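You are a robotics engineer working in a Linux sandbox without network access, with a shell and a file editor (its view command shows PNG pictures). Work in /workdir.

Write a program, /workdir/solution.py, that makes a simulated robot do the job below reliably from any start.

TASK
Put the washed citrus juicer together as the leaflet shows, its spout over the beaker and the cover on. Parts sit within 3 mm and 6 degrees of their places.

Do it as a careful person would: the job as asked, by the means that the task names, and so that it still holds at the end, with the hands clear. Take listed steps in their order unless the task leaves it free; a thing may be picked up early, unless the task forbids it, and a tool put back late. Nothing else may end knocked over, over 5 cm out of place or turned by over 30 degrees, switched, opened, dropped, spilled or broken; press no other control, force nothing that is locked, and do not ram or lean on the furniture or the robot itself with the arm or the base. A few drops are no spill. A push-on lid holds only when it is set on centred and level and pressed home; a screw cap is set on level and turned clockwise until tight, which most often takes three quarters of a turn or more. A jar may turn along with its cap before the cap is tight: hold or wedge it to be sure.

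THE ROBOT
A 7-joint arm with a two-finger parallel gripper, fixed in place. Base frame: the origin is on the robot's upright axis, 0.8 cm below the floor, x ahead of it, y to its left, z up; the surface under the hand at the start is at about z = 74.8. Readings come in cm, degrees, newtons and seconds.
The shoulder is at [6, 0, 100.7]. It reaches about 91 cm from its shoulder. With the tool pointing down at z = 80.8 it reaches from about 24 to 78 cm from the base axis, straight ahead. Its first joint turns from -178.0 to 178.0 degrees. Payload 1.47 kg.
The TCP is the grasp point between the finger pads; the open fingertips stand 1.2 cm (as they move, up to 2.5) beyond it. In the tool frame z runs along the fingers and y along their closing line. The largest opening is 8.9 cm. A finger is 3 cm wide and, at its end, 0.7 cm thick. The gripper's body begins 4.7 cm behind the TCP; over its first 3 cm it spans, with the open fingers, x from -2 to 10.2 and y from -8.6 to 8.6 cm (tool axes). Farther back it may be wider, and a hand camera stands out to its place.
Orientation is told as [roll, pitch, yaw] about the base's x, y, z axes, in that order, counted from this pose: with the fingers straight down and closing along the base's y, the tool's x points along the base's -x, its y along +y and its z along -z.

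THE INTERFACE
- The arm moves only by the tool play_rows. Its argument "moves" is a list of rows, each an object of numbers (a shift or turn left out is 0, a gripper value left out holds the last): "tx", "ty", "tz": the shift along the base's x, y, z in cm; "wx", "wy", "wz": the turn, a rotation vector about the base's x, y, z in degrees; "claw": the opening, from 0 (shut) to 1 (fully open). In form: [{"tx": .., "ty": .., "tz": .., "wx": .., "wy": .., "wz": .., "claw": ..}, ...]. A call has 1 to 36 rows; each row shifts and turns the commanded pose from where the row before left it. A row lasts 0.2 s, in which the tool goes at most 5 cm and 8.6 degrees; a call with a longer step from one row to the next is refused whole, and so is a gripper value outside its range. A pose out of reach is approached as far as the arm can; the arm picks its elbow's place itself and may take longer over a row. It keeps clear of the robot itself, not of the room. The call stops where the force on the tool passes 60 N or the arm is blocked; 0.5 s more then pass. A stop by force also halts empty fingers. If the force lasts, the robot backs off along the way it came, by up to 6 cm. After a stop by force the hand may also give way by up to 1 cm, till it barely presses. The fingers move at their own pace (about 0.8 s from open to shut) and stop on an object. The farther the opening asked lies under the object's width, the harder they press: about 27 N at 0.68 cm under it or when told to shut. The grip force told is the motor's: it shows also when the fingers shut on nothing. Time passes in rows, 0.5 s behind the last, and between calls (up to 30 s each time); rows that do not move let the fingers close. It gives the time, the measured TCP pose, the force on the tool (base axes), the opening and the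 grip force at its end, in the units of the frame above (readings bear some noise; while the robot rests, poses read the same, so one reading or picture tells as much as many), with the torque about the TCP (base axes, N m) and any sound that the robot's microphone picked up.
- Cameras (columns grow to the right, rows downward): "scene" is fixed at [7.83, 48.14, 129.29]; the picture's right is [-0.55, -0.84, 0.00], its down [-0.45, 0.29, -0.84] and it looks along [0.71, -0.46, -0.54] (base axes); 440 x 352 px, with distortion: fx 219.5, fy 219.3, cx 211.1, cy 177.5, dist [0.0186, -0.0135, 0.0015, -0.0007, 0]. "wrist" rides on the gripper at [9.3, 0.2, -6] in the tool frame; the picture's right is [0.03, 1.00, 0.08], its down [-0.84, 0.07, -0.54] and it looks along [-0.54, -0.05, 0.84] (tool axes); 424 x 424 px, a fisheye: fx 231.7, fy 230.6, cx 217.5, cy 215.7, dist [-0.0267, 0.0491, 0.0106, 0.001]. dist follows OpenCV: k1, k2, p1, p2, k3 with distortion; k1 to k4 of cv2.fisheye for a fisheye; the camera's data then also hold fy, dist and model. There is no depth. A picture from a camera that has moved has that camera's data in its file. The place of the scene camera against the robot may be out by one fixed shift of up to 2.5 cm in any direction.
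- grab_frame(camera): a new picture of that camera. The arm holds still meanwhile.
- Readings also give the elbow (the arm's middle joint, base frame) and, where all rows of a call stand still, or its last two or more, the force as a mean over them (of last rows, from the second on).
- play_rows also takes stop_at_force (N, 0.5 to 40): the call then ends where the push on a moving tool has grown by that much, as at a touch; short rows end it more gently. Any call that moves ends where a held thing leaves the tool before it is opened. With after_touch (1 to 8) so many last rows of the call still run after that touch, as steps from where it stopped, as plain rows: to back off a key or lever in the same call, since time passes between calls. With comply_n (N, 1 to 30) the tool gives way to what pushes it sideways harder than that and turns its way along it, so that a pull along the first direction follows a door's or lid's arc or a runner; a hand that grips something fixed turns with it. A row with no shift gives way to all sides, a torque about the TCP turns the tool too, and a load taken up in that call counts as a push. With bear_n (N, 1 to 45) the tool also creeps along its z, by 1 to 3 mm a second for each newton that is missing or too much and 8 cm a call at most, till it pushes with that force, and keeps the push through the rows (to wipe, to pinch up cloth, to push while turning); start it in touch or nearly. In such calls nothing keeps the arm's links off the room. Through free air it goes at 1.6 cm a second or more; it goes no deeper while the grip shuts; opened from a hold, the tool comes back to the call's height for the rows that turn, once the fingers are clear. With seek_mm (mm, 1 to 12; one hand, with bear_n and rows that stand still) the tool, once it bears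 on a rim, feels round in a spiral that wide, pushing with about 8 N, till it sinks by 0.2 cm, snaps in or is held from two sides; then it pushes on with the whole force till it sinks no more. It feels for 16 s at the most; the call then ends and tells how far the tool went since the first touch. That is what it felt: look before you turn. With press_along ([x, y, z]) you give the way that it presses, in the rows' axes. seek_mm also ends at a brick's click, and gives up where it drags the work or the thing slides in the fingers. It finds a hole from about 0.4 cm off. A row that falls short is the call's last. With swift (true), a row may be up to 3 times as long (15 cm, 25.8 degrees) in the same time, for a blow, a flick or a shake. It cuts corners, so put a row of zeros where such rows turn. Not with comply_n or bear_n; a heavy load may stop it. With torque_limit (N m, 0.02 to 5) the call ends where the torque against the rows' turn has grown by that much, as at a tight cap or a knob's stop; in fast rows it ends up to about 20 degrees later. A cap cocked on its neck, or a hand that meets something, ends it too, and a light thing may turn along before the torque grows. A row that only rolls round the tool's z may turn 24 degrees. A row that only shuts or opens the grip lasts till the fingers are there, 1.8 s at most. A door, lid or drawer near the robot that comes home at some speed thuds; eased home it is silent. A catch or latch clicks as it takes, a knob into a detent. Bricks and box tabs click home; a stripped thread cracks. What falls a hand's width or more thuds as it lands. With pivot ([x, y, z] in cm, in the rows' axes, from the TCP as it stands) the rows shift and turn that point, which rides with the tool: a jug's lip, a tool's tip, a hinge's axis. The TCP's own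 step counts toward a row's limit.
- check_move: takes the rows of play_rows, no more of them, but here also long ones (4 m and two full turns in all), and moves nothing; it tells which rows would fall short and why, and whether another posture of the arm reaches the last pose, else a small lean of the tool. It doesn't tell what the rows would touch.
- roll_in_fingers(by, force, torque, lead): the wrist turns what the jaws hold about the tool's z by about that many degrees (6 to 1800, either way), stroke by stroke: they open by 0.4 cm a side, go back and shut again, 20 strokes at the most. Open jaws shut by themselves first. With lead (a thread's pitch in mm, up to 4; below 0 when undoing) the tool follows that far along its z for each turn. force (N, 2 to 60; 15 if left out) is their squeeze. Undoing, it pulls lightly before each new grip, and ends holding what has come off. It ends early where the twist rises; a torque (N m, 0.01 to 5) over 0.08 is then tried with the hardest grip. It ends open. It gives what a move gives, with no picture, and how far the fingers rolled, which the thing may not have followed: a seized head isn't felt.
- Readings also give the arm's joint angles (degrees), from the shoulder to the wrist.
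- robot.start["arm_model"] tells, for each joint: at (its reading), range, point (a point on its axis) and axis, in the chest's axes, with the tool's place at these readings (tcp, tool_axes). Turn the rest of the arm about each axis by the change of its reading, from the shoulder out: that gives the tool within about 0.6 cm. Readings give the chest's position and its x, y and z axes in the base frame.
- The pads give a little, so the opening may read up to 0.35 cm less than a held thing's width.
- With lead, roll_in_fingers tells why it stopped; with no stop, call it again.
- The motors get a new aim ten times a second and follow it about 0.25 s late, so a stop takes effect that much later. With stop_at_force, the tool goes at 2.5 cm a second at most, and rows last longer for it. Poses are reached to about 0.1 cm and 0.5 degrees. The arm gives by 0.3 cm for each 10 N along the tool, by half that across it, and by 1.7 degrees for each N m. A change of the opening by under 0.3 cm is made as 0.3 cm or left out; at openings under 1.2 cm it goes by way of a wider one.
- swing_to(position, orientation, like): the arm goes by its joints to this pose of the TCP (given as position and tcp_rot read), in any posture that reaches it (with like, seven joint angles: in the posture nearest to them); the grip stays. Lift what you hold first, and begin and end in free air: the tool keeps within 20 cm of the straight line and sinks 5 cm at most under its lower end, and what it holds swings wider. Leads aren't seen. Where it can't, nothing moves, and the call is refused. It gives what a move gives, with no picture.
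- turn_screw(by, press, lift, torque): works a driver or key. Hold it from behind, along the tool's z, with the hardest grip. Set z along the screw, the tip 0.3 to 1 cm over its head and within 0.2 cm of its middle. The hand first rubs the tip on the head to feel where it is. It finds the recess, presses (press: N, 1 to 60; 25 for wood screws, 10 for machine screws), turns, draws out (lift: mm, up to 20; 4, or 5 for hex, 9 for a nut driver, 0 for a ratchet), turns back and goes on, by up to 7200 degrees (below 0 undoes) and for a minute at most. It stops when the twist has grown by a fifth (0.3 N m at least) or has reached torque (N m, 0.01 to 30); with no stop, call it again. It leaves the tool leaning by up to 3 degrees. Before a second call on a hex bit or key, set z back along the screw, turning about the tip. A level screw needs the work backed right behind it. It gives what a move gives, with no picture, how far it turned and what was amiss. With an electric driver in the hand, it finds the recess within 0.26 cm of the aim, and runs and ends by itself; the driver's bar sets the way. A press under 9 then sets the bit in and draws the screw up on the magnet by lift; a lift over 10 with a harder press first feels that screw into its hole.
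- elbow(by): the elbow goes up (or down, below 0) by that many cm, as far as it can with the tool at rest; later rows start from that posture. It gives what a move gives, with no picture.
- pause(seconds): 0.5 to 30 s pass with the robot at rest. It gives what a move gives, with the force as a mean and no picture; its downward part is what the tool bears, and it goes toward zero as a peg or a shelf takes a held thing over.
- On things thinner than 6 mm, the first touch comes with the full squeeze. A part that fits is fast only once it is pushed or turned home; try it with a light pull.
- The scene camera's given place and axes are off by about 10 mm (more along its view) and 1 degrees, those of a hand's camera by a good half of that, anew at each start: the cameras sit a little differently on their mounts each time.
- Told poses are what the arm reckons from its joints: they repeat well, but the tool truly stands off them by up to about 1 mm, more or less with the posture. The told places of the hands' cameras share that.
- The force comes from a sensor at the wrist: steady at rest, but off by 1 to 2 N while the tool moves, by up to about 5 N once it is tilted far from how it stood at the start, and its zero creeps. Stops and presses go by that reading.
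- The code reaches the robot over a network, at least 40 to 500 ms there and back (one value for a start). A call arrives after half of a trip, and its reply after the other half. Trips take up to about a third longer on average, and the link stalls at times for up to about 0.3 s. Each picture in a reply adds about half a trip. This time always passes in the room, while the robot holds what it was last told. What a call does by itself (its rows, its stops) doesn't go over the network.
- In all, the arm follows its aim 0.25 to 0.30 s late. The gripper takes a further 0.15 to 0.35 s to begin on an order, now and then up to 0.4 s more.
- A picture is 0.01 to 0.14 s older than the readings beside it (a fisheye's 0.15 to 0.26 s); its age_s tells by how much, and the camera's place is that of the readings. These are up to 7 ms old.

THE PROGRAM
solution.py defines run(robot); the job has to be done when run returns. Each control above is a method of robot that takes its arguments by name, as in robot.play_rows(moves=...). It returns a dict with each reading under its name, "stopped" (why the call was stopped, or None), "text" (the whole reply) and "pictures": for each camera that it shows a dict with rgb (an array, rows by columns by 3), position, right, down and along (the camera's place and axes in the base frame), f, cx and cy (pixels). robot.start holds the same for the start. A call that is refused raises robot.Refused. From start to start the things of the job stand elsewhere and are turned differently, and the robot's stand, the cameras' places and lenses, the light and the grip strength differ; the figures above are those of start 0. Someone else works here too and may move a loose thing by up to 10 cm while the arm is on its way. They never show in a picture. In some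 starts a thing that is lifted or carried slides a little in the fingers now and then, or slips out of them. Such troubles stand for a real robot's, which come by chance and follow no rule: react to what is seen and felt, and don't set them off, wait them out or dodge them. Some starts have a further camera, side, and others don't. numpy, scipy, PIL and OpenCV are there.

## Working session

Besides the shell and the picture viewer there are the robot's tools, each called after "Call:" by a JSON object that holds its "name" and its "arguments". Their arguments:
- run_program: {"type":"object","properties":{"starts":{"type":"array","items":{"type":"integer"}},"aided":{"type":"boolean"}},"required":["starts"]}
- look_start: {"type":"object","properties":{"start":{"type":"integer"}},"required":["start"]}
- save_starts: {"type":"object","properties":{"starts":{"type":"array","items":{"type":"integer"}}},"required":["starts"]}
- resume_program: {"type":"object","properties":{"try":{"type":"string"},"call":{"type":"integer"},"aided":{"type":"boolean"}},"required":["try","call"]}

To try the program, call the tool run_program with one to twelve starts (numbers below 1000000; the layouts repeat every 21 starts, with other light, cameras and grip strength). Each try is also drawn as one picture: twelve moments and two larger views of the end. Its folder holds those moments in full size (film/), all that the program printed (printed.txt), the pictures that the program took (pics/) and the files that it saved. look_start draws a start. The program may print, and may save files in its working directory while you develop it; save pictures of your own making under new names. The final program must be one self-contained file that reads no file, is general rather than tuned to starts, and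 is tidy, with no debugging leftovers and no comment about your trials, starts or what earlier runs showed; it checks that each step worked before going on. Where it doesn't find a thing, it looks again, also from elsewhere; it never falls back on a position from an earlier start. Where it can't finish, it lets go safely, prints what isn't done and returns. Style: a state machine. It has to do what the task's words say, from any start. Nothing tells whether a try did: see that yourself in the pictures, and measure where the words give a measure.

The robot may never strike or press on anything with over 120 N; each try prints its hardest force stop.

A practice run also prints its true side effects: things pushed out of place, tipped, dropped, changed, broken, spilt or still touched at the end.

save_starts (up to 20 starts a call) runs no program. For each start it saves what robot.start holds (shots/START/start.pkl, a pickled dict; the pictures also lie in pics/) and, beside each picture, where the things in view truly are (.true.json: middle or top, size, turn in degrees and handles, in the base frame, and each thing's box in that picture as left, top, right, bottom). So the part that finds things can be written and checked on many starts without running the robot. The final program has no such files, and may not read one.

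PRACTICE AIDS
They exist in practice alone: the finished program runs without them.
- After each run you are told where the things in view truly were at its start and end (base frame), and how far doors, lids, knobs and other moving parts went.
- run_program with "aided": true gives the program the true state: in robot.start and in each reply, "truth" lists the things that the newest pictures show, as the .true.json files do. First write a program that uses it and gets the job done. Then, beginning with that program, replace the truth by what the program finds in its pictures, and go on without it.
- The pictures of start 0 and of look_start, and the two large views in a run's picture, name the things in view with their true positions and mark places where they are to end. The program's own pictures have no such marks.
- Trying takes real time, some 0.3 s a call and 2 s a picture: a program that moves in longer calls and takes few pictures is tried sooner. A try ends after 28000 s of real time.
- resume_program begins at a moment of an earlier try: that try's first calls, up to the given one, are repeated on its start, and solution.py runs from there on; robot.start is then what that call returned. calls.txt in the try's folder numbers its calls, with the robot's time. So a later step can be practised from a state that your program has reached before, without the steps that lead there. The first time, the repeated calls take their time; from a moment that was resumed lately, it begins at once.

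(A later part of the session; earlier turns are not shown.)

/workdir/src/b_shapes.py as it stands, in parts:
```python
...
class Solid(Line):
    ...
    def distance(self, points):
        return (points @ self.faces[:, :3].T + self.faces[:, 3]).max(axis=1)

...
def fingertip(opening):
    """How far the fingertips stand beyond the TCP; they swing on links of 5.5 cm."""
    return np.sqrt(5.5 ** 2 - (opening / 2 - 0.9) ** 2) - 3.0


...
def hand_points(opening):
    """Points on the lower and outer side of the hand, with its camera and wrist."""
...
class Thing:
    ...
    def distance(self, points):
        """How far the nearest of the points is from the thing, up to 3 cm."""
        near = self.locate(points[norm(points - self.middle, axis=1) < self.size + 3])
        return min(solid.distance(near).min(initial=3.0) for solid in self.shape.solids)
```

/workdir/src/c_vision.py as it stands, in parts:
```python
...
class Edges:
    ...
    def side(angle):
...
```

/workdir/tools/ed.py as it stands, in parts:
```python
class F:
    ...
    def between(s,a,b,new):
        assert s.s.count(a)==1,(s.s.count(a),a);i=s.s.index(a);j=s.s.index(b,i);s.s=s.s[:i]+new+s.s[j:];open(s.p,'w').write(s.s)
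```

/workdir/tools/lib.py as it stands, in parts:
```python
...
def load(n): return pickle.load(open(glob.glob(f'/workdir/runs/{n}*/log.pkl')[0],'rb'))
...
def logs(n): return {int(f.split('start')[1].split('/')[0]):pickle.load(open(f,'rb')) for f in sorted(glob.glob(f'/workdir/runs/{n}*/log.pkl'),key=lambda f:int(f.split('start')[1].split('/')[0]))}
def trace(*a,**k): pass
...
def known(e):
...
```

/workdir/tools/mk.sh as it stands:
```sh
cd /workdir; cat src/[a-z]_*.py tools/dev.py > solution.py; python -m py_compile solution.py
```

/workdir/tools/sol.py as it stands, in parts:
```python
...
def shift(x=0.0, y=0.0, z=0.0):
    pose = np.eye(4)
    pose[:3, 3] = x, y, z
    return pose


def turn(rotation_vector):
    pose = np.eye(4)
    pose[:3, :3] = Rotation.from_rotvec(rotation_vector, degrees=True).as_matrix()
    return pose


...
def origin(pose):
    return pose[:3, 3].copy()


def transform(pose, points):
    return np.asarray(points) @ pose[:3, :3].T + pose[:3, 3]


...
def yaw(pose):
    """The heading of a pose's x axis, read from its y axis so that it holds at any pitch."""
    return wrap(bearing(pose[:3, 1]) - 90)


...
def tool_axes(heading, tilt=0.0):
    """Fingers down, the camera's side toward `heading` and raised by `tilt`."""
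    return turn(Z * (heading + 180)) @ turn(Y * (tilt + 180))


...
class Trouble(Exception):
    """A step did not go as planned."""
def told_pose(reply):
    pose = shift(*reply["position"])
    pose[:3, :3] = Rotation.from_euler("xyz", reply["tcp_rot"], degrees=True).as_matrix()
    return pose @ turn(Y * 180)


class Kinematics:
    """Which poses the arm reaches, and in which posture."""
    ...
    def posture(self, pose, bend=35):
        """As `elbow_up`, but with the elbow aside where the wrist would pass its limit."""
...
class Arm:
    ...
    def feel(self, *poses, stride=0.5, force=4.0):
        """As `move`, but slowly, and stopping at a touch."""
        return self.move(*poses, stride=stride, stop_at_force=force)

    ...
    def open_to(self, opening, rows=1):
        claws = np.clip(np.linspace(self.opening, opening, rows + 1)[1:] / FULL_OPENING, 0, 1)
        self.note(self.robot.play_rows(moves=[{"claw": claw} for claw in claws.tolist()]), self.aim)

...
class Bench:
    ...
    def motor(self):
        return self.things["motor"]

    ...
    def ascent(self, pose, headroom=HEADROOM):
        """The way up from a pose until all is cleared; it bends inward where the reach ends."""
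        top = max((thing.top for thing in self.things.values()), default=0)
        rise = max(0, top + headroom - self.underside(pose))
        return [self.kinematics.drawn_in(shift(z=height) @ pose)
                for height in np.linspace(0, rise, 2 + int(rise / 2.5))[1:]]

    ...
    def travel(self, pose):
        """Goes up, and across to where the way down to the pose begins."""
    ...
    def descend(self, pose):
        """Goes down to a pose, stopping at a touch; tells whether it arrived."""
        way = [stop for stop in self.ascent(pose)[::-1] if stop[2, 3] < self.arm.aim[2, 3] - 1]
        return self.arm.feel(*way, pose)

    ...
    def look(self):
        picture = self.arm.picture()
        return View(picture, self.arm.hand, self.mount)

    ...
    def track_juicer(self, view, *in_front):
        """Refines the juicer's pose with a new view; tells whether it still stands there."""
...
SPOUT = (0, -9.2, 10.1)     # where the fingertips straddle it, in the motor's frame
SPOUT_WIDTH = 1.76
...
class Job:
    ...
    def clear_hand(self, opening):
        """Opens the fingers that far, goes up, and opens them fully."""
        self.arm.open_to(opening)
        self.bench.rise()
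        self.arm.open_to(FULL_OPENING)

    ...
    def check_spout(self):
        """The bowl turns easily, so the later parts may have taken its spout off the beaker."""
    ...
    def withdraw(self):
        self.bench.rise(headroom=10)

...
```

```bash
cd /workdir && cat src/c_vision.py src/d_arm.py
```

```text
# ---------------------------------------------------------------------------------------------
# Vision
# ---------------------------------------------------------------------------------------------

def sample(image, pixels, outside=0.0):
    """The image's values at a two-dimensional array of pixel positions."""
    return cv2.remap(image, pixels.astype(np.float32), None, cv2.INTER_LINEAR,
                     borderMode=cv2.BORDER_CONSTANT, borderValue=outside)


class View:
    """A picture with its camera; `hand` is the gripper that the camera rides on, if any."""

    def __init__(self, picture, hand=None, mount=np.zeros(6)):
        self.rgb, self.hand = np.asarray(picture["rgb"], np.float32), hand
        self.focus = np.array([picture["f"], picture.get("fy", picture["f"])])
        self.centre = np.array([picture["cx"], picture["cy"]])
        self.fisheye = picture.get("model") == "fisheye"
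        self.distortion = np.r_[picture.get("dist", ()), np.zeros(5)][:5]
        left, _, right = np.linalg.svd(np.c_[picture["right"], picture["down"], picture["along"]])
        self.told = shift(*picture["position"])
        self.told[:3, :3] = left @ right
        self.set_mount(mount)

    def set_mount(self, mount):
        """Corrects the told place of a hand camera by a motion in the tool frame."""
        self.pose = self.told
        if self.hand:
            self.pose = self.hand.pose @ motion(mount) @ inv(self.hand.pose) @ self.told
        self.eye = origin(self.pose)

    def project(self, points):
        x, y, z = np.moveaxis((points - self.eye) @ self.pose[:3, :3], -1, 0)
        k, radius = self.distortion, np.hypot(x, y) + 1e-9
        if self.fisheye:
            angle = np.arctan2(radius, z)
            spread = angle * np.polyval([k[3], k[2], k[1], k[0], 1], np.minimum(angle, 1.4) ** 2)
        else:
            slope = radius / np.maximum(z, 0.1 * radius)
            spread = slope * np.polyval([k[4], k[1], k[0], 1], np.minimum(slope, 1.4) ** 2)
        return np.stack([x, y], -1) * (spread / radius)[..., None] * self.focus + self.centre

    @cached_property
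    def usable(self):
        """1 where the picture shows the room or the hand, 0 at its border and black corners."""
        rows, columns = np.indices(self.rgb.shape[:2])
        off_axis = norm((np.stack([columns, rows], -1) - self.centre) / self.focus, axis=-1)
        return np.pad((off_axis < (1.06 if self.fisheye else 2))[4:-4, 4:-4], 4).astype(np.float32)

    def beside(self, image, things=()):
        """The image, blank (NaN) where it is not usable or shows the hand or these things."""
        mask = self.usable.copy()
        for thing in [*things, self.hand] if self.hand else things:
            for solid in thing.shape.solids:
                rim = transform(thing.frame, solid.silhouette(thing.locate(self.eye))[0])
                if len(rim):
                    cv2.fillPoly(mask, [self.project(rim).astype(np.int32)], 0)
        return np.where(cv2.erode(mask, np.ones((7, 7))) > 0, image, np.float32("nan"))

    @cached_property
    def light(self):
        return self.rgb.mean(axis=2) + 20

    @cached_property
    def orange(self):
        return self.rgb[..., 0] - self.rgb[..., 2]

    def channel(self, tone):
        """An image in which things of that tone are higher than what surrounds them."""
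        image = self.orange if tone in (ORANGE, HOLE) else self.light
        return -image if tone in (DARK, HOLE) else image

    def relative(self, tone, blur):
        """As `channel`, but blurred and free of the exposure."""
        light = cv2.GaussianBlur(self.light, (0, 0), blur)
        if tone in (ORANGE, HOLE):
            return 0.5 * cv2.GaussianBlur(self.channel(tone), (0, 0), blur) / light
        return -np.log(light) if tone == DARK else np.log(light)

    def feature(self, tone):
        """As `relative`, with images of edges and of stripes for the tones that have no sign."""
        if tone not in (EITHER, STRIPED):
            return self.relative(tone, 0.8)
        edges = np.hypot(*np.gradient(self.relative(LIGHT, 0.7)))
        if tone == EITHER:
            return 0.4 * np.log(cv2.GaussianBlur(edges, (0, 0), 1) + 0.01)
        stripes = cv2.morphologyEx(edges, cv2.MORPH_CLOSE, np.ones((3, 3)))
        return 0.2 * cv2.GaussianBlur(np.log(stripes + 0.03), (0, 0), 3)


@dataclass
class Outline:
    """The visible edges of a thing in one view; points and normals in the shape's frame."""
    points: np.ndarray
    normals: np.ndarray
    tones: np.ndarray
    share: float            # how much of the whole outline this is


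def outline(thing, view, others=(), aloft=False):
    """Leaves out what is hidden, and edges between pieces of the same tone.

    A light thing is sure to be lighter than its surroundings only on the tray, not `aloft`.
    """
    frame = thing.frame
    eye = thing.locate(view.eye)
    pieces = [piece for piece in thing.shape.pieces if piece.tone]
    rims = [piece.silhouette(eye) for piece in pieces]
    points, normals = (np.vstack(column) for column in zip(*rims))
    counts = [len(rim[0]) for rim in rims]
    owners, tones = np.repeat(pieces, counts), np.repeat([piece.tone for piece in pieces], counts)
    outer = np.repeat([isinstance(piece, Solid) for piece in pieces], counts)
    beside = points + normals * 0.011 * norm(points - eye, axis=1, keepdims=True)
    keep, unsure = np.ones(len(points), bool), outer & (tones == LIGHT) & aloft
    for solid in thing.shape.solids:
        merged = outer & (tones == solid.tone) & solid.meets(eye, beside)[0]
        keep &= ~(solid.meets(eye, points, -0.03)[1] | merged) | (owners == solid)
    whole = max(keep.sum(), 1)
    if keep.any():
        keep &= sample(view.usable, view.project(transform(frame, points))[None])[0] > 0.99
    sight = unit(thing.middle - view.eye)
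    in_line = [other for other in others
               if norm(np.cross(other.middle - view.eye, sight)) < other.size + 2 * thing.size]
    for other in in_line + ([view.hand] if view.hand and thing.shape is not view.hand.shape else []):
        into = inv(other.frame) @ frame
        for solid in other.shape.solids:
            hit, hidden = solid.meets(transform(into, eye), transform(into, points), 0.12)
            alike = hit & outer & (tones == solid.tone)
            unsure |= alike
            keep &= ~(hidden | alike & (other is view.hand))
    tones = np.where(unsure, EITHER, tones)
    return Outline(points[keep], normals[keep], tones[keep], keep.sum() / whole)


class Edges:
    """The edges of a view that lie within `window` pixels of an outline."""

    def __init__(self, thing, view, line, window):
        self.view, self.points = view, line.points
        pixels = view.project(transform(thing.frame, line.points))
        self.normals = unit(view.project(transform(thing.frame, line.points + 0.02 * line.normals))
                            - pixels)
        steps = span(window + 1, 0.25)
        across = pixels[:, None] + self.normals[:, None] * steps[:, None]
        along = (self.normals[:, ::-1] * [1, -1])[:, None]

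        def falling(image, rows):
            strips = [sample(image, (across + k * along)[rows]) for k in span(1.5, 0.75)]
            return -4 * gaussian_filter1d(np.mean(strips, 0), 2.4, axis=1, order=1, mode="nearest")

        slope = np.zeros(across.shape[:2])
        for tone in set(line.tones):
            rows = line.tones == tone
            slope[rows] = falling(view.channel(tone), rows)
            if tone == EITHER:
                slope[rows] = np.hypot(slope[rows], 0.6 * falling(view.orange, rows))
        best = (slope * np.exp(-0.5 * (steps / window) ** 2))[:, 3:-3].argmax(axis=1) + 3
        before, peak, after = (slope[np.arange(len(best)), best + k] for k in (-1, 0, 1))
        bend = np.minimum(before - 2 * peak + after, -1e-6)
        self.offsets = steps[best] + np.clip((before - after) / (8 * bend), -1, 1)
        self.pixels = pixels + self.normals * self.offsets[:, None]
        self.contrast = peak / sample(view.light, self.pixels[None], 255)[0]
        self.strength = np.clip((self.contrast - 0.012) / 0.035, 0, 1)
        self.nearness = np.exp(-(self.offsets / 1.5) ** 4)
        self.leverage = np.clip(abs(np.cross(line.points, line.normals)[:, 2]) - 0.45, 0, 1)

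    def misfit(self, frame):
        return ((self.view.project(transform(frame, self.points)) - self.pixels) * self.normals).sum(1)


def find_edges(thing, views, window, others=(), aloft=False):
    lines = [(view, outline(thing, view, others, aloft)) for view in views]
    return [Edges(thing, view, line, window) for view, line in lines if len(line.points) > 5]


def support(thing, views, others=(), aloft=False):
    """How well the pictures bear out that the thing is there, from 0 to 1."""
    found = find_edges(thing, views, 3, others, aloft)
    agreeing = sum(edges.strength @ edges.nearness for edges in found)
    return agreeing / (sum(len(edges.points) for edges in found) + 10)


def turn_evidence(thing, views, others=(), aloft=False):
    """Edges met less edges missed, among those that move when it turns about its upright."""
    return sum((np.tanh(edges.contrast / 0.1) * edges.nearness - 0.2) @ edges.leverage
               for edges in find_edges(thing, views, 2, others, aloft))


def best_turn(thing, views, others=(), aloft=False):
    """The thing, turned about its upright so that its spout or ribs match best."""
    trials = [thing.at(thing.pose @ turn(Z * angle)) for angle in range(0, thing.shape.period, 3)]
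    return max(trials, key=lambda trial: turn_evidence(trial, views, others, aloft), default=thing)


def refine(values, spread, measure, windows):
    """Robust Gauss-Newton steps on values expected within `spread` of zero; 0 holds one fixed.

    measure(values, window) gives the edges' strengths and a function for their misfit.
    """
    free = np.flatnonzero(spread)
    prior = np.diag(1 / np.asarray(spread, float)[free] ** 2)
    for window in windows:
        strength, misfit = measure(values, window)
        if len(strength) < 10 or not len(free):
            break
        error = misfit(values)
        slopes = np.array([misfit(values + 1e-3 * np.eye(len(values))[i]) - error for i in free]) / 1e-3
        weighted = slopes * strength / (1 + (error / (0.3 * window)) ** 2)
        values[free] -= np.linalg.solve(weighted @ slopes.T + prior,
                                        weighted @ error + prior @ values[free])
    return values


def fit(thing, views, spread, others=(), aloft=False, axes=None, windows=(5, 3, 2, 2)):
    """Moves the thing onto its edges, by about `spread` (shifts, turns) along and about `axes`."""
    axes = shift(*origin(thing.pose)) if axes is None else axes
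    if spread[5] and sum(edges.leverage.sum() for edges in find_edges(thing, views, 2, others)) < 12:
        spread = [*spread[:5], 0]

    def moved(values):
        return thing.at(axes @ motion(values) @ inv(axes) @ thing.pose)

    def measure(values, window):
        found = find_edges(moved(values), views, window, others, aloft)
        return (np.concatenate([[]] + [edges.strength for edges in found]),
                lambda trial: np.concatenate([edges.misfit(moved(trial).frame) for edges in found]))

    return moved(refine(np.zeros(6), spread, measure, windows))


def calibrate(motor, views, mount, windows):
    """Fits the motor's pose and size and the camera's mount, with the fingers as a gauge."""
    def changed(values):
        for view in views:
            view.set_mount(values[:6])
        return Thing(motor.shape, motor.pose @ motion(values[6:12]), motor.scale + values[12])

    def measure(values, window):
        found = find_edges(changed(values), views, window)
        fingers = [edges for view in views for edges in find_edges(view.hand, [view], window)]

        def misfit(trial):
            frame = changed(trial).frame
            return np.concatenate([edges.misfit(frame) for edges in found]
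                                  + [edges.misfit(edges.view.hand.pose) for edges in fingers])
        return np.concatenate([[]] + [edges.strength for edges in found + fingers]), misfit

    spread = [0.6] * 6 + [2, 2, 2, 0, 0, 10, 0.05]
    values = refine(np.r_[mount, np.zeros(7)], spread, measure, windows)
    return changed(values), values[:6]


def scan(thing, views, poses, shifts, step, others=(), aloft=False):
    """The best match among the given poses, each tried with all the shifts (`step` apart)."""
    images, best, best_score = {}, thing, -np.inf
    for pose in poses:
        trial, total, count = thing.at(pose), np.zeros(len(shifts)), 10
        for view in views:
            line = outline(trial, view, others, aloft)
            thin = slice(None, None, 1 + len(line.points) // 120)
            points, tones = transform(trial.frame, line.points[thin]), line.tones[thin]
            gap = max(1.0, 0.6 * step * view.focus[0] / norm(thing.middle - view.eye))
            out = gap * unit(view.project(points + 0.02 * line.normals[thin] @ pose[:3, :3].T)
                             - view.project(points))
            for tone in set(tones):
                if (view, tone) not in images:
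                    images[view, tone] = view.relative(tone, 0.6 * gap)
                rows, image = tones == tone, images[view, tone]
                pixels = view.project(points[rows] + shifts[:, None])
                drop = np.nan_to_num(sample(image, pixels - out[rows], np.nan)
                                     - sample(image, pixels + out[rows], np.nan))
                total += np.tanh((abs(drop) - 0.04 if tone == EITHER else drop) / 0.25).sum(axis=1)
            count += len(points)
        if total.max() / count > best_score:
            best, best_score = thing.at(shift(*shifts[total.argmax()]) @ pose), total.max() / count
    return best


def ring_peaks(thing, views, reach, cell, allowed, others=()):
    """The likeliest places of an upright thing within `reach` of where it is thought to be."""
    tone, *slices = thing.shape.rings
    slices = np.array(slices) * thing.scale
    border = int(slices[:, 2].max() / cell) + 2
    steps = span(reach + border * cell, cell)
    plane = origin(thing.pose) + steps[:, None, None] * X + steps[:, None] * Y

    def shifted(array, offset=(0, 0)):
        i, j = border + np.round(np.asarray(offset[:2]) / cell).astype(int)
        return array[i:i + len(steps) - 2 * border, j:j + len(steps) - 2 * border]

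    places = shifted(plane)
    total, weight = np.zeros(places.shape[:2]), np.full(places.shape[:2], 8.0)
    for view in views:
        image = view.beside(view.feature(tone), others)
        maps = [sample(image, view.project(plane + Z * z), np.nan) for z in slices[:, 0]]
        height = view.eye[2] - thing.foot
        for way in map(direction, np.arange(0, 360, 22.5)):
            ahead = ((places - view.eye) @ way).astype(np.float32)
            shadows = [(ahead + np.float32((inner + outer) / 2)) * np.float32(height / (height - z))
                       for z, inner, outer in slices]
            longest = np.max(shadows, axis=0)
            for (_, inner, outer), level, shadow in zip(slices, maps, shadows):
                drop = shifted(level, way * inner) - shifted(level, way * outer)
                on_outline = (shadow > longest - 0.4) & np.isfinite(drop)
                total += np.where(on_outline, np.tanh(drop / 0.35), 0)
                weight += on_outline
    score = np.where(allowed(places), total / weight, 0)
    peaks = (score == maximum_filter(score, int(3 / cell))) & (score > 0.08)
    return places[peaks][np.argsort(-score[peaks])]


def home_in(thing, views, reach, step, others=(), turns=(0,), rise=0.1, aloft=False):
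    """Scans about a thing's rough place, at these turns about the upright, and fits it."""
    poses = [about(origin(thing.pose), turn(Z * angle)) @ thing.pose for angle in turns]
    shifts = box(span(reach, step), span(reach, step), span(rise, 1.0))
    thing = scan(thing, views, poses, shifts, step, others, aloft)
    return fit(thing, views, [1, 1, rise, 0, 0, 10 if len(turns) > 1 else 0], others, aloft)


def search_tray(views, contents, table):
    """The rim of the tray that holds these things: the innermost dark rectangle round them."""
    middle = np.r_[np.mean([origin(thing.pose) for thing in contents], axis=0)[:2], table]
    depths, along = np.arange(4, 26, 0.2), span(9, 1)
    images = [view.beside(view.relative(DARK, 1), contents) for view in views]

    def side(angle):
        way = direction(angle)
        points = (middle + Z * TRAY_RIM / 2 + depths[:, None, None] * way
                  + along[:, None] * direction(angle + 90))
        level = np.hstack([sample(image, view.project(points), np.nan)
                           for view, image in zip(views, images)])
        drop = np.tanh((level[:-4] - level[4:]) / 0.12)
        score = np.nansum(drop, axis=1) / (np.isfinite(drop).sum(axis=1) + 4)
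        score[depths[2:-2] < max((origin(thing.pose) - middle) @ way + 0.8 * thing.shape.girth
                                 for thing in contents)] = 0
        peaks = (score == maximum_filter(score, 9)) & (score >= 0.45 * score.max())
        return score.max(), depths[2 + peaks.argmax()]

    scores, distances = np.transpose([side(angle) for angle in range(360)])
    angle = scores.reshape(4, 90).sum(axis=0).argmax()
    ahead, behind = distances[angle::90].reshape(2, 2)
    pose, half = shift(*middle) @ turn(Z * angle) @ shift(*(ahead - behind) / 2), (ahead + behind) / 2

    def changed(values):
        return Thing(tray_shape(*half + values[6:]), pose @ motion(values))

    def measure(values, window):
        found = find_edges(changed(values), views, window, contents)

        def misfit(trial):
            frame = pose @ motion(trial) @ np.diag([*(half + trial[6:]) / (half + values[6:]), 1, 1])
            return np.concatenate([edges.misfit(frame) for edges in found])
        return np.concatenate([[]] + [edges.strength for edges in found]), misfit

    values = refine(np.zeros(8), [1, 1, 0, 0, 0, 3, 1, 1], measure, (6, 4, 2))
    return Thing(rim_shape(*half + values[6:]), pose @ motion(values))


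def rough_mount(views):
    """The shift of the camera on its mount that brings the fingers to where they are seen."""
    found = []
    for view in views:
        shifts = box(*[span(1.8, 0.2)] * 3) @ view.hand.pose[:3, :3].T
        seen = scan(view.hand, [view], [view.hand.pose], shifts, 0.2)
        found.append(origin(inv(seen.pose) @ view.hand.pose))
    return np.r_[np.median(found, axis=0), 0, 0, 0]


# ---------------------------------------------------------------------------------------------
# The arm
# ---------------------------------------------------------------------------------------------

class Trouble(Exception):
    """A step did not go as planned."""


def told_pose(reply):
    pose = shift(*reply["position"])
    pose[:3, :3] = Rotation.from_euler("xyz", reply["tcp_rot"], degrees=True).as_matrix()
    return pose @ turn(Y * 180)


class Kinematics:
    """Which poses the arm reaches, and in which posture."""

    def __init__(self, start):
        model = start["arm_model"]
        chest = shift(*start["chest position"])
        chest[:3, :3] = np.transpose(start["chest axes"])
        self.rest, self.limits, self.tool = np.array(model["at"]), np.array(model["range"]), told_pose(start)
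        self.points = transform(chest, model["point"])
        self.axes = unit(np.array(model["axis"]) @ chest[:3, :3].T)
        self.shoulder = self.points[0]

    def outward(self, point):
        return (point - self.shoulder) * [1, 1, 0]

    def forward(self, joints):
        """The tool's pose, and a point on each joint's axis with that axis."""
        turns = Rotation.from_rotvec(self.axes * (joints - self.rest)[:, None], degrees=True)
        link, points, axes = np.eye(4), [], []
        for point, axis, matrix in zip(self.points, self.axes, turns.as_matrix()):
            points.append(transform(link, point))
            axes.append(link[:3, :3] @ axis)
            link[:3, :3] = link[:3, :3] @ matrix
            link[:3, 3] = points[-1] - link[:3, :3] @ point
        return link @ self.tool, np.array(points), np.array(axes)

    def solve(self, pose, joints, fixed):
        """The joints for a pose, starting from the given ones and keeping one fixed; or None."""
        joints, free = np.array(joints, float), np.arange(7) != fixed
        for _ in range(25):
            tool, points, axes = self.forward(joints)
            twist = np.radians(rotation_vector(pose @ inv(tool)))
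            error = np.r_[origin(pose) - origin(tool), 30 * twist]
            if norm(error) < 0.05:
                return wrap(joints)
            slopes = np.c_[np.cross(axes, origin(tool) - points), 30 * axes][free]
            step = np.degrees(np.linalg.solve(slopes @ slopes.T + 0.5 * np.eye(6), slopes @ error))
            joints[free] += step * min(1, 25 / abs(step).max())
        return None

    def elbow_up(self, pose, bend=35):
        """The joints for a pose with the elbow up and bent by at least `bend`; or None."""
        azimuth = bearing(self.outward(origin(pose)))
        joints = self.solve(pose, [azimuth, 25, 0, 95, 0, 70, azimuth - bearing(pose[:3, 0])], 2)
        return None if joints is None or joints[3] < bend else joints

    def posture(self, pose, bend=35):
        """As `elbow_up`, but with the elbow aside where the wrist would pass its limit."""
        joints = self.elbow_up(pose, bend)
        if joints is None or abs(joints[6]) < self.limits[6, 1] - 1:
            return joints
        joints[6] = np.sign(joints[6]) * (self.limits[6, 1] - 4)
        asides = [self.solve(pose, joints + [-swivel, 0, swivel, 0, 0, 0, 0], 6) for swivel in (60, -60)]
        return min((aside for aside in asides if aside is not None
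                    and np.all((aside > self.limits[:, 0]) & (aside < self.limits[:, 1]))),
                   key=lambda aside: norm(aside - joints), default=None)

    def drawn_in(self, pose, bend=35):
        """The pose, moved toward the shoulder as far as is needed to reach it."""
        inward = -unit(self.outward(origin(pose)))
        for distance in np.r_[0:2:0.25, 2:45]:
            if self.elbow_up(shift(*inward * distance) @ pose, bend) is not None:
                return shift(*inward * distance) @ pose
        raise Trouble("a pose is out of reach")


class Arm:
    """Moves the tool, and keeps the newest readings and the commanded pose (`aim`)."""

    def __init__(self, robot):
        self.robot, self.kinematics = robot, Kinematics(robot.start)
        self.note(robot.start)

    def note(self, reply, aim=None):
        """Keeps a reply's readings; tells whether its call ran to the end."""
        self.pose, self.opening = told_pose(reply), reply["grip_width"]
        self.joints, self.squeezing = np.array(reply["joint angles"]), reply["gripper_force"] > 2
        arrived = not reply.get("stopped") and "out of reach" not in reply.get("text", "")
        self.aim = aim if arrived and aim is not None else self.pose
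        if arrived and aim is not None: trace("         off", origin(self.pose) - origin(aim), rotation_vector(self.pose @ inv(aim)))  # DEV
        return arrived

    @property
    def hand(self):
        return Thing(hand_shape(round(self.opening, 2)), self.pose)

    def move(self, *poses, stride=3.0, **options):
        """Goes through the poses in straight lines; tells whether it came to the end."""
        rows = []
        for start, end in zip((self.aim,) + poses, poses):
            change = np.r_[origin(end) - origin(start), rotation_vector(end @ inv(start))]
            count = 1 + int(max(norm(change[:3]) / stride, norm(change[3:]) / 6))
            row = dict(zip(("tx", "ty", "tz", "wx", "wy", "wz"), (change / count).tolist()))
            rows += [row] * count
        rows.append({"tz": 0.0})
        return all(self.note(self.robot.play_rows(moves=rows[i:i + 36], **options), poses[-1])
                   for i in range(0, len(rows), 36))

    def feel(self, *poses, stride=0.5, force=4.0):
        """As `move`, but slowly, and stopping at a touch."""
        return self.move(*poses, stride=stride, stop_at_force=force)

    def seek(self, force=3.0, reach=0.4):
        """Bears down lightly and feels round for the place where the load sinks in."""
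        self.note(self.robot.play_rows(moves=[{"tz": 0.0}] * 3, bear_n=force, seek_mm=10 * reach,
                                       press_along=[0, 0, -1]))

    def turn_to_stop(self, point, way):
        """Turns slowly about the upright through a point (way: 1 or -1) until that is resisted."""
        self.move(*[about(point, turn(Z * way * 0.9 * row)) @ self.aim for row in range(1, 36)],
                  torque_limit=0.06)

    def give_way(self):
        """Yields to whatever pulls the tool sideways."""
        self.note(self.robot.play_rows(moves=[{"tz": 0.0}] * 20, comply_n=1.0))

    def swing(self, pose, joints):
        """Goes by the joints; tells whether it arrived."""
        angles = Rotation.from_matrix((pose @ turn(Y * 180))[:3, :3]).as_euler("xyz", degrees=True)
        reply = self.robot.swing_to(position=origin(pose).tolist(), orientation=angles.tolist(),
                                    like=joints.tolist())
        return self.note(reply, pose)

    def open_to(self, opening, rows=1):
        claws = np.clip(np.linspace(self.opening, opening, rows + 1)[1:] / FULL_OPENING, 0, 1)
        self.note(self.robot.play_rows(moves=[{"claw": claw} for claw in claws.tolist()]), self.aim)

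    def picture(self):
        self.note(self.robot.pause(seconds=0.5), self.aim)
        return self.robot.grab_frame(camera="wrist")["pictures"]["wrist"]
```

```bash
cd /workdir && cat tools/sy.py tools/mv.py tools/ev.py; ls; ls runs | tail -15; grep -n -i -A22 "juice bowl\"" src/b_shapes.py | head -60
```

```text
from lib import *
for r in sys.argv[1:]:
  o=[]
  for s,L in logs(r).items():
    e=L[-1];v=mkview(e,e['mount']);K=known(e);T=truths(e);oth=[t for n,t in K.items() if n!='juice bowl']
    b=best_turn(K['juice bowl'],[v],oth,True);lev=sum(g.leverage.sum() for g in find_edges(b,[v],2,oth));b2=fit(b,[v],[0,0,0,0,0,3],oth,True,windows=(3,2,2))
    o.append('%d: %.1f/%.0f e%d l%d'%(s,yaw(inv(K['motor'].pose)@b2.pose),yaw(inv(T['motor'].pose)@T['juice bowl'].pose),turn_evidence(b2,[v],oth,True),lev))
  print('; '.join(o))
"""seated parts that move later on"""
from lib import *
for r in sys.argv[1:]:
  for s,L in logs(r).items():
    last={}
    for i,e in enumerate(L):
        if 'seated' not in e:continue
        T=truths(e);M=T['motor']
        for n in e['seated']:
            P=inv(M.pose)@T[n].pose;per={p.name:p.period for p in PARTS}[n];c=np.r_[origin(P),yaw(P) if per else 0,e['truth'][n]['tilt']]
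            if n in last:
                d=c-last[n];d[3]=wrap(d[3])
                if norm(d[:3])>.26 or abs(d[3])>2.5 or abs(d[4])>1:print(r,s,i,e['tag'],'|',n,d);last[n]=c
            else:last[n]=c
"""ev.py RUN : last true pose of each part against the motor, and troubles"""
from lib import *
import re
for r in sys.argv[1:]:
  for d in sorted(glob.glob(f'/workdir/runs/{r}_*'),key=lambda f:int(f.split('start')[1])):
    tr=open(d+'/trace.txt').read().split('\n');P={}
    for l in tr:
        m=re.match(r'placed (\w+ \w+) (\d) ([\d.]+).*TRUE rel \[(.*)\] yaw (.*)',l)
        if m:P[m[1]]=(np.array(m[4].split(),float),float(m[5]),m[2],m[3])
    o=[]
    for p in PARTS:
        if p.name not in P:o.append(p.name+' MISSING');continue
        e=P[p.name][0]-np.r_[0,p.seat];y=P[p.name][1] if p.period else 0
        if norm(e)>.24 or abs(y)>2.5 or P[p.name][2]>'12'[p.name in('juice bowl','dust cover')]:o.append('%s %s yaw %d views %s'%(p.name,e,y,P[p.name][2]))
    if 'juice beaker' in P:o.insert(0,'beaker %.2f/%.2f'%(norm(P['juice beaker'][0][:2]-[0,-11.15]),norm((P['juice beaker'][0]-P['drip grid'][0])[:2])))
    print(d.split('/')[-1],'; '.join(o),'| seeks',[l.split()[2] for l in tr if l.startswith('gap') and 'True' in l],tr[-2][:9])
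    for l in tr:
        if l.startswith(('TROUBLE','moved','twist','STATE put_back','STATE draw')):print('     ',l[:90])
        if 'left the tool' in l or 'thud' in l:print('      SLIP',l[:50],l[-60:])
__pycache__
pics
runs
shots
solution.py
src
src_021
src_028
start0
tools
v
030_start29
030_start9
031_start16
032_start16
032_start29
033_start105
033_start106
033_start108
033_start109
033_start110
033_start112
033_start113
033_start115
033_start116
033_start29
168:    "juice bowl": Shape(
169-        [Solid(lathe((6.12, 1.28), (6.12, 4.89)), LIGHT, hollow=True),
170-         Solid(lathe((4.85, 0), (4.85, 1.28), sides=24)),
171-         Solid(np.vstack([box((-0.8, 0.8), (-6,), (1.0, 1.95)),
172-                          box((-0.8, 0.8), (-9.8,), (0.13, 0.9))])),
173-         Patch(lathe((5.85, 1.47)), EITHER),
174-         Patch(lathe((0.97, 2.53), sides=24), DARK)]
175-        + [Patch(np.vstack([box((0.58 * s, 0.88 * s), (-5.9,), (2.05,)),
176-                            box((0.58 * s, 0.88 * s), (-10.0,), (0.92,))]), LIGHT) for s in (-1, 1)],
177-        360, (LIGHT, (1.2, 5.6, 6.8), (4.9, 5.6, 6.8)), 0.46, 0.38),
178-    "pulp strainer": Shape(
179-        [Solid(lathe((5.69, 0), (5.69, 1.81)), ORANGE, hollow=True),
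180-         Patch(lathe((1.33, 0.24), sides=24), HOLE)],
181-        0, (ORANGE, (0, 5.0, 6.5), (1.8, 5.0, 6.5)), 0.6, 0.5),
182-    "small reamer": Shape(
183-        reamer([(1.81, 1.12), (1.42, 2.03), (0.87, 2.87), (0.1, 3.34)], 6, LIGHT),
184-        60, (LIGHT, (0, 1.2, 2.4), (1.0, 1.2, 2.4), (2.9, 0, 1.4)), 0.53),
185-    "large reamer": Shape(
186-        reamer([(2.74, 1.1), (2.58, 2.15), (1.98, 3.37), (1.05, 4.39), (0.15, 4.82)], 8, ORANGE),
187-        45, (ORANGE, (0, 2.1, 3.4), (1.0, 2.1, 3.4), (3.4, 1.0, 2.4))),
188-    "dust cover": Shape(
189-        [Solid(lathe((1.12, 6.27), (1.21, 7.8), sides=24), DARK),
190-         Solid(lathe((6.12, 0.94), (5.96, 3.25), (3.47, 6.25)), EITHER),
```

```bash
cd /workdir/tools && export OMP_NUM_THREADS=1 && cat lib.py sh.py && python - <<'E'
from lib import *
ims=[]
for s,L in logs('033').items():
    if s in (105,109,112,113,110,108):
        e=L[-1]; ims.append(np.asarray(e['pic']['rgb']))
im=np.vstack([np.hstack(ims[:3]),np.hstack(ims[3:])])
from PIL import Image
Image.fromarray(im.astype(np.uint8)).save('../v/a.png')
E
```

```text
import sys,pickle,json,glob,time,os
sys.path.insert(0,'/workdir/tools')
src=''.join(open(f).read() for f in sorted(glob.glob('/workdir/src/[a-z]_*.py')))
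open('/workdir/tools/sol.py','w').write(src.rstrip()+'\n')
from sol import *
np.set_printoptions(suppress=True,precision=2,linewidth=200)
def tcp(pos,rot):
    T=shift(*pos);T[:3,:3]=Rotation.from_euler('xyz',rot,degrees=True).as_matrix()@np.diag([-1.,1,-1]);return T
def true_thing(t,s):
    n=t['name'].replace('juicer ','');sh=SHAPES[n]
    T=shift(t['centre'][0],t['centre'][1],t['foot_top_z'][0])@turn(Z*t['yaw'])@shift(0,s*{'motor':4.3,'juice bowl':1.92}.get(n,0))
    return Thing(sh,T,s)
def mkview(e,mount=np.zeros(6)):
    return View(e['pic'],Thing(hand_shape(round(e['grip'],2)),tcp(e['pos'],e['rot'])) if e['cam']=='wrist' else None,mount)
def load(n): return pickle.load(open(glob.glob(f'/workdir/runs/{n}*/log.pkl')[0],'rb'))
def overlay(v,things,sc=1.5,others=(),aloft=False,text='',g=.7,crop=None,N=None):
    im=(255*(v.rgb[:,:,::-1]/255.)**g).astype(np.uint8)
    o=np.zeros(2);size=(int(im.shape[1]*sc),int(im.shape[0]*sc))
    if crop is not None:
        uv=v.project(crop.corners);lo=np.maximum(uv.min(0),0);hi=np.minimum(uv.max(0),424);w=max((hi-lo).max()*1.25,40);o=(lo+hi)/2-w/2;sc=N/w;size=(N,N)
    im=cv2.warpAffine(im,np.array([[sc,0,-o[0]*sc],[0,sc,-o[1]*sc]]),size,flags=cv2.INTER_CUBIC)
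    for t in things:
        for e in find_edges(t,[v],3,[x for x in others if x is not t],aloft):
            for p,w,off in zip((v.project(transform(t.frame,e.points))-o)*sc,e.strength,e.offsets):
                cv2.circle(im,(int(round(p[0])),int(round(p[1]))),1 if sc>1.2 else 0,(0,255,0) if w>.5 and abs(off)<1.3 else (0,0,255),-1)
    if v.hand: im=im[::-1,::-1].copy()
    cv2.putText(im,text,(4,16),0,.5,(0,255,255),1);return im
def sheet(ims,nc,fn='/workdir/v/a.png'):
    ims=list(ims);h=max(i.shape[0] for i in ims);w=max(i.shape[1] for i in ims)
    ims=[cv2.copyMakeBorder(i,0,h-i.shape[0],0,w-i.shape[1],0) for i in ims]
    while len(ims)%nc: ims.append(ims[0]*0)
    cv2.imwrite(fn,np.vstack([np.hstack(ims[i:i+nc]) for i in range(0,len(ims),nc)]))
def shot(s):
    d=pickle.load(open(f'/workdir/shots/{s}/start.pkl','rb'))
    T={t['name']:t for c in d['pictures'] for t in json.load(open(f'/workdir/shots/{s}/pics/000_{c}.true.json'))['things']}
    sc=T['juicer motor']['size'][1]/22.2
    return d,{n.replace('juicer ',''):true_thing(t,sc) for n,t in T.items() if n.replace('juicer ','') in SHAPES}
def truths(e):
    T=e['truth'];sc=T['juicer motor']['size'][1]/22.2
    return {n.replace('juicer ',''):true_thing(t,sc) for n,t in T.items() if n.replace('juicer ','') in SHAPES}
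def logs(n): return {int(f.split('start')[1].split('/')[0]):pickle.load(open(f,'rb')) for f in sorted(glob.glob(f'/workdir/runs/{n}*/log.pkl'),key=lambda f:int(f.split('start')[1].split('/')[0]))}
def trace(*a,**k): pass
import sol;sol.trace=trace
def known(e):
    T={n:Thing(SHAPES[n],*a) for n,a in e.get('things',{}).items()}
    if T:
        for k,n,p in e.get('est',[]):
            if k!='search':T[n]=Thing(SHAPES[n],p,T['motor'].scale)
        if e['load'] is not None:
            n=[p.name for p in PARTS if p.name not in e['seated']][0];T[n]=Thing(SHAPES[n],tcp(e['pos'],e['rot'])@e['load'],T['motor'].scale)
    return T
"""sh.py RUN_start N ncols idx[:name[:raw]] ..."""
from lib import *
ims=[];L=None;N=int(sys.argv[1]);nc=int(sys.argv[2])
for a in sys.argv[3:]:
    if '_' in a and a[0].isdigit() and ':' not in a: r,s=a.split('_');L=pickle.load(open(f'/workdir/runs/{r}_start{s}/log.pkl','rb'));continue
    p=a.split(':');e=L[int(p[0])];v=mkview(e,e.get('mount',np.zeros(6)));T=known(e)
    c=[t for n,t in T.items() if len(p)>1 and p[1] and p[1] in n]
    ims.append(overlay(v,[] if len(p)>2 else (c or list(T.values())),N/424,list(T.values()),True,p[0]+' '+e['tag'],g=float(p[2]) if len(p)>2 and p[2] else .7,crop=c[0] if c else None,N=N))
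sheet(ims,nc)
```

View /workdir/v/a.png

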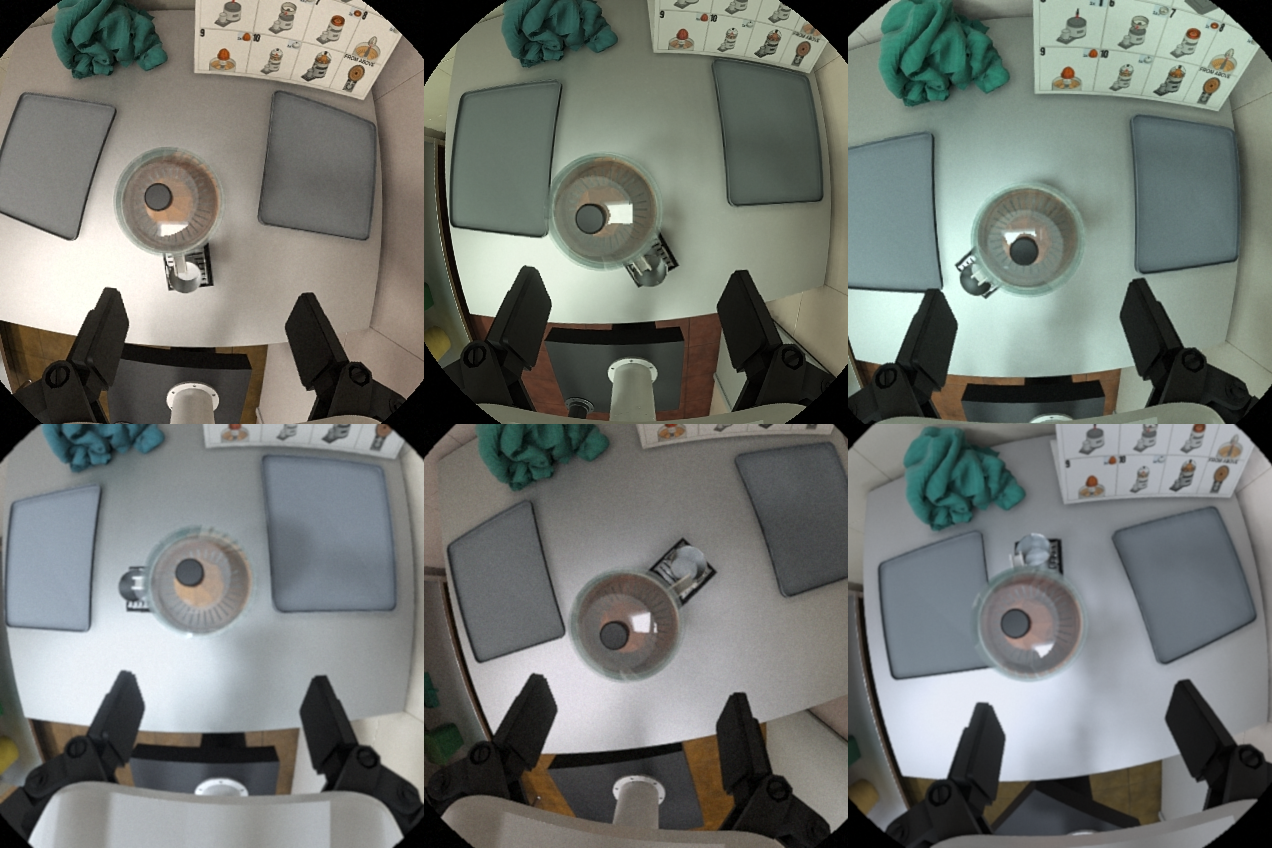

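```bash
cd /workdir/tools && export OMP_NUM_THREADS=1 && cat ed.py && grep -n -A48 "^def fingertip" ../src/b_shapes.py && python - <<'E'
from lib import *
class A: pass
for r in ('030','033'):
  for s,L in logs(r).items():
    e=L[-1];K=known(e)
    d=pickle.load(open(f'/workdir/shots/{s%21}/start.pkl','rb'))
    a=A();a.kinematics=Kinematics(d);a.pose=told_pose(d)
    b=Bench(a,d);b.things=K;M=K['motor'];sc=M.scale
    o=[]
    for tilt in (0,10,20):
        w=SPOUT_WIDTH*sc
        pose=M.pose@shift(*np.multiply(SPOUT,sc))@tool_axes(-90,tilt)@shift(z=-fingertip(w))
        way=[pose]+b.ascent(pose)
        cl=min((min(t.distance(transform(p,hand_points(op))) for op in (1.8,6.,8.8) ),n) for p in way for n,t in K.items() if n!='juice bowl')
        q=a.kinematics.posture(pose)
        o.append('%.2f %s bend %.1f q %s'%(cl[0],cl[1][:7],norm((origin(way[-1])-origin(pose))[:2]),None if q is None else np.round(q[[2,3,5,6]])))
    print(s,round(yaw(M.pose)),' | '.join(o[:2]))
E
```

```text
class F:
    def __init__(s,n):
        import glob;s.p=glob.glob(f'/workdir/src/{n}_*.py')[0];s.s=open(s.p).read()
    def __call__(s,a,b):
        assert s.s.count(a)==1,(s.s.count(a),a);s.s=s.s.replace(a,b);open(s.p,'w').write(s.s)
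    def between(s,a,b,new):
        assert s.s.count(a)==1,(s.s.count(a),a);i=s.s.index(a);j=s.s.index(b,i);s.s=s.s[:i]+new+s.s[j:];open(s.p,'w').write(s.s)
214:def fingertip(opening):
215-    """How far the fingertips stand beyond the TCP; they swing on links of 5.5 cm."""
216-    return np.sqrt(5.5 ** 2 - (opening / 2 - 0.9) ** 2) - 3.0
217-
218-
219-@lru_cache(maxsize=None)
220-def hand_shape(opening):
221-    """The fingers, their links and the gripper's body, in the tool frame."""
222-    inner, tip = opening / 2, fingertip(opening)
223-    solids = [Solid(box((-2.1, 2.1), (-5.6, 5.6), (-14, -4.2)))]
224-    for s in (-1, 1):
225-        pad, back = s * inner, s * (inner + 0.81)
226-        solids += [Solid(np.vstack([box((-1.43, 1.43), (pad,), (tip - 3.72, tip - 0.11)),
227-                                    box((-1.50, 1.50), (pad + s * 0.23, back),
228-                                        (tip - 3.72, tip - 0.10))]), DARK),
229-                   Solid(box((-1.6, 1.6), (pad + s * 0.4, pad + s * 0.95), (tip - 5, tip - 1.5))),
230-                   Solid(np.vstack([box((-1.6, 1.6), (pad, pad + s * 1.7), (tip - 3.8,)),
231-                                    box((-1.6, 1.6), (pad - s * 0.5, pad + s * 4.5), (tip - 6.2,)),
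232-                                    box((-1.6, 1.6), (s * 1.5, pad + s * 4.5), (-7,))]))]
233-    return Shape(solids)
234-
235-
236-@lru_cache(maxsize=None)
237-def hand_points(opening):
238-    """Points on the lower and outer side of the hand, with its camera and wrist."""
239-    inner, tip = opening / 2, fingertip(opening)
240-    edge = ([(0, 0), (0.75, 0)] + [(1.5, up) for up in np.linspace(0.7, 3.7, 6)]
241-            + [(1.9, 4.4), (2.3, 4.75), (2.7, 5.1), (3.4, 5.6), (4.2, 6.2), (4.2, 7.5)])
242-    fingers = [(x, s * (inner + out), tip - up)
243-               for x in span(1.6, 0.8) for s in (-1, 1) for out, up in edge]
244-    return np.vstack([fingers, box(span(2, 1), span(5, 1), (-4.7,)),
245-                      lathe((3.5, -8), (4.6, -8), *[(5.6, -z) for z in range(8, 16)], sides=24),
246-                      box(9.5 + span(2, 1), span(3, 1), (-4.7,)), box((12.5,), span(3, 1), (-8,)),
247-                      lathe((5.6, -17), (5.6, -20), (6, -23), (6, -26), sides=12)])
248-
249-
250-@dataclass(eq=False)
251-class Thing:
252-    shape: Shape
253-    pose: np.ndarray
254-    scale: float = 1.0
255-
256-    @property
257-    def frame(self):
258-        """From the shape's nominal measures to the base frame."""
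259-        return self.pose @ np.diag([self.scale] * 3 + [1.0])
260-
261-    @property
262-    def corners(self):
9 121 0.20 dust co bend 0.0 q [  0.  89.  59. -26.] | -1.22 dust co bend 0.0 q [  0. 102.  44. -32.]
12 -19 0.30 dust co bend 0.0 q [  0.  94.  57. 151.] | -0.85 dust co bend 0.0 q [  0.  80.  72. 155.]
13 77 0.15 dust co bend 0.0 q [  0. 103.  54.   3.] | -1.51 dust co bend 0.0 q [  0. 116.  37.   4.]
16 19 0.21 dust co bend 0.0 q [ 0. 83. 61. 72.] | -1.32 dust co bend 0.0 q [ 0. 88. 57. 82.]
17 -12 0.34 dust co bend 0.0 q [  0. 100.  54.  93.] | -1.02 dust co bend 0.0 q [  0.  99.  56. 103.]
18 179 0.50 dust co bend 0.0 q [  0. 121.  49. -87.] | -0.65 dust co bend 0.0 q [   0.  121.   49. -100.]
19 -48 0.29 dust co bend 0.0 q [  0. 129.  47. 128.] | -1.21 dust co bend 0.0 q [  0. 122.  56. 137.]
29 126 -2.08 dust co bend 8.0 q None | -1.19 dust co bend 3.0 q [ 0. 56. 61.  8.]
29 125 0.30 dust co bend 4.0 q [ 0. 52. 74.  7.] | -1.19 dust co bend 0.0 q [ 0. 76. 53.  9.]
105 -77 0.40 dust co bend 0.0 q [  0. 145.  46. 173.] | -0.73 dust co bend 0.0 q [ 51. 135.  58. 171.]
106 -75 0.44 dust co bend 0.0 q [  0. 129.  45. 161.] | -0.70 dust co bend 0.0 q [  0. 118.  58. 164.]
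108 -65 0.20 dust co bend 0.0 q [  0. 149.  47. 149.] | -1.22 dust co bend 0.0 q [  0. 141.  58. 156.]
109 -140 0.46 dust co bend 0.0 q [   0.  127.   46. -118.] | -0.68 dust co bend 0.0 q [   0.  121.   54. -129.]
110 174 0.48 dust co bend 0.0 q [  0. 123.  47. -72.] | -0.66 dust co bend 0.0 q [  0. 126.  44. -86.]
112 29 0.53 dust co bend 0.0 q [  0. 119.  49.  37.] | -0.62 dust co bend 0.0 q [  0. 128.  38.  47.]
113 126 0.21 dust co bend 3.0 q [ 0. 53. 74.  6.] | -1.16 dust co bend 0.0 q [ 0. 77. 52.  7.]
115 12 0.31 dust co bend 0.0 q [ 0. 89. 59. 76.] | -0.82 dust co bend 0.0 q [ 0. 92. 56. 86.]
116 -53 0.43 dust co bend 0.0 q [  0. 129.  45. 134.] | -0.71 dust co bend 0.0 q [  0. 121.  55. 142.]
```

```bash
cd /workdir/tools && export OMP_NUM_THREADS=1 && python - <<'E'
from ed import F
f=F('f')
f("SPOUT = (0, -9.2, 10.1)     # where the fingertips straddle it, in the motor's frame\nSPOUT_WIDTH = 1.76",
  "SPOUT = (0, -9.8, 10.1)     # where the fingertips straddle it, in the motor's frame\nSPOUT_WIDTH = 1.76")
f.between("    def check_spout(self):","    def withdraw(self):",'''    def align_spout(self):
        """The bowl turns easily, so the later parts may have taken its spout off the beaker.

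        The fingers sweep it into line as they shut.  If they miss it, they feel to either side.
        """
        arm, bench = self.arm, self.bench
        width, aside = SPOUT_WIDTH * self.scale, (0, 0, 25, -25)[self.troubles % 4]

        def straddling(angle):
            return (bench.motor.pose @ turn(Z * angle) @ shift(*np.multiply(SPOUT, self.scale))
                    @ tool_axes(-90) @ shift(z=-fingertip(width)))

        bench.travel(straddling(aside))
        if not bench.track_juicer(bench.look()):
            raise Trouble("the juicer is not where it was")
        self.opening = width + 2
        if not bench.descend(straddling(aside)):
            raise Trouble("the hand met something at the spout")
        arm.open_to(width - 0.3, rows=15)
        trace("spout", round(arm.opening - width, 2))  # DEV
        if not arm.squeezing or abs(arm.opening - width) > 0.3:
            raise Trouble("the fingers did not close on the spout")
        arm.open_to(width + 0.2)
        if not hasattr(self, "tested"): self.tested = 1; bench.look(); arm.feel(*map(straddling, np.linspace(aside, 12, 6))); self.clear_hand(self.opening); return self.align_spout  # DEV
        if aside and not arm.feel(*map(straddling, np.linspace(aside, 0, 6))):
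            raise Trouble("the spout does not turn into line")
        self.spout_in_line = True
        self.clear_hand(self.opening)
        return self.withdraw

''')
f("return self.find_part if self.left else self.check_spout\n\n    def draw_motor","return self.find_part if self.left else self.align_spout\n\n    def draw_motor")
f("return self.find_part if self.left else self.check_spout","return self.find_part if self.left else self.align_spout")
f("""    find_motor > calibrate_camera > survey, then for each part
    approach > take > carry > fit_in > square_up > let_go > inspect, and at last withdraw.
    Any trouble""","""    find_motor > calibrate_camera > survey > (draw_motor), then for each part
    find_part > approach > take > carry > fit_in > square_up > let_go > inspect,
    and at last align_spout > withdraw.
    Any trouble""")
f("    def withdraw(self):\n","    def withdraw(self):\n        self.bench.look()  # DEV\n")
E
sh mk.sh; cd /workdir/tools; python - <<'E'
from lib import *
class A: pass
for r in ('030','033'):
  o=[]
  for s,L in logs(r).items():
    e=L[-1];K=known(e)
    d=pickle.load(open(f'/workdir/shots/{s%21}/start.pkl','rb'))
    a=A();a.kinematics=Kinematics(d);a.pose=told_pose(d)
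    b=Bench(a,d);b.things=K;M=K['motor'];sc=M.scale
    w=SPOUT_WIDTH*sc
    pose=M.pose@shift(*np.multiply(SPOUT,sc))@tool_axes(-90)@shift(z=-fingertip(w))
    way=[pose]+b.ascent(pose)
    cl=[min(K[n].distance(transform(p,hand_points(op))) for op in (1.8,6.,8.8) for p in way) for n in ('dust cover','juice beaker')]
    o.append('%d %s'%(s,np.round(cl,2)))
  print(o)
print(d['arm_model']['range'])
E
```

```text
['9 [0.66 2.25]', '12 [0.76 2.25]', '13 [0.61 2.25]', '16 [0.67 2.25]', '17 [0.81 2.25]', '18 [0.82 2.25]', '19 [0.75 2.25]', '29 [-1.82  2.25]']
['29 [0.76 2.25]', '105 [0.84 2.25]', '106 [0.83 2.25]', '108 [0.66 2.25]', '109 [0.8  2.25]', '110 [0.79 2.25]', '112 [0.81 2.25]', '113 [0.67 2.25]', '115 [0.77 2.25]', '116 [0.89 2.25]']
[[-175.0, 175.0], [-116.0, 118.0], [-175.0, 175.0], [-3.0, 181.0], [-175.0, 175.0], [-95.0, 178.0], [-175.0, 175.0]]
```

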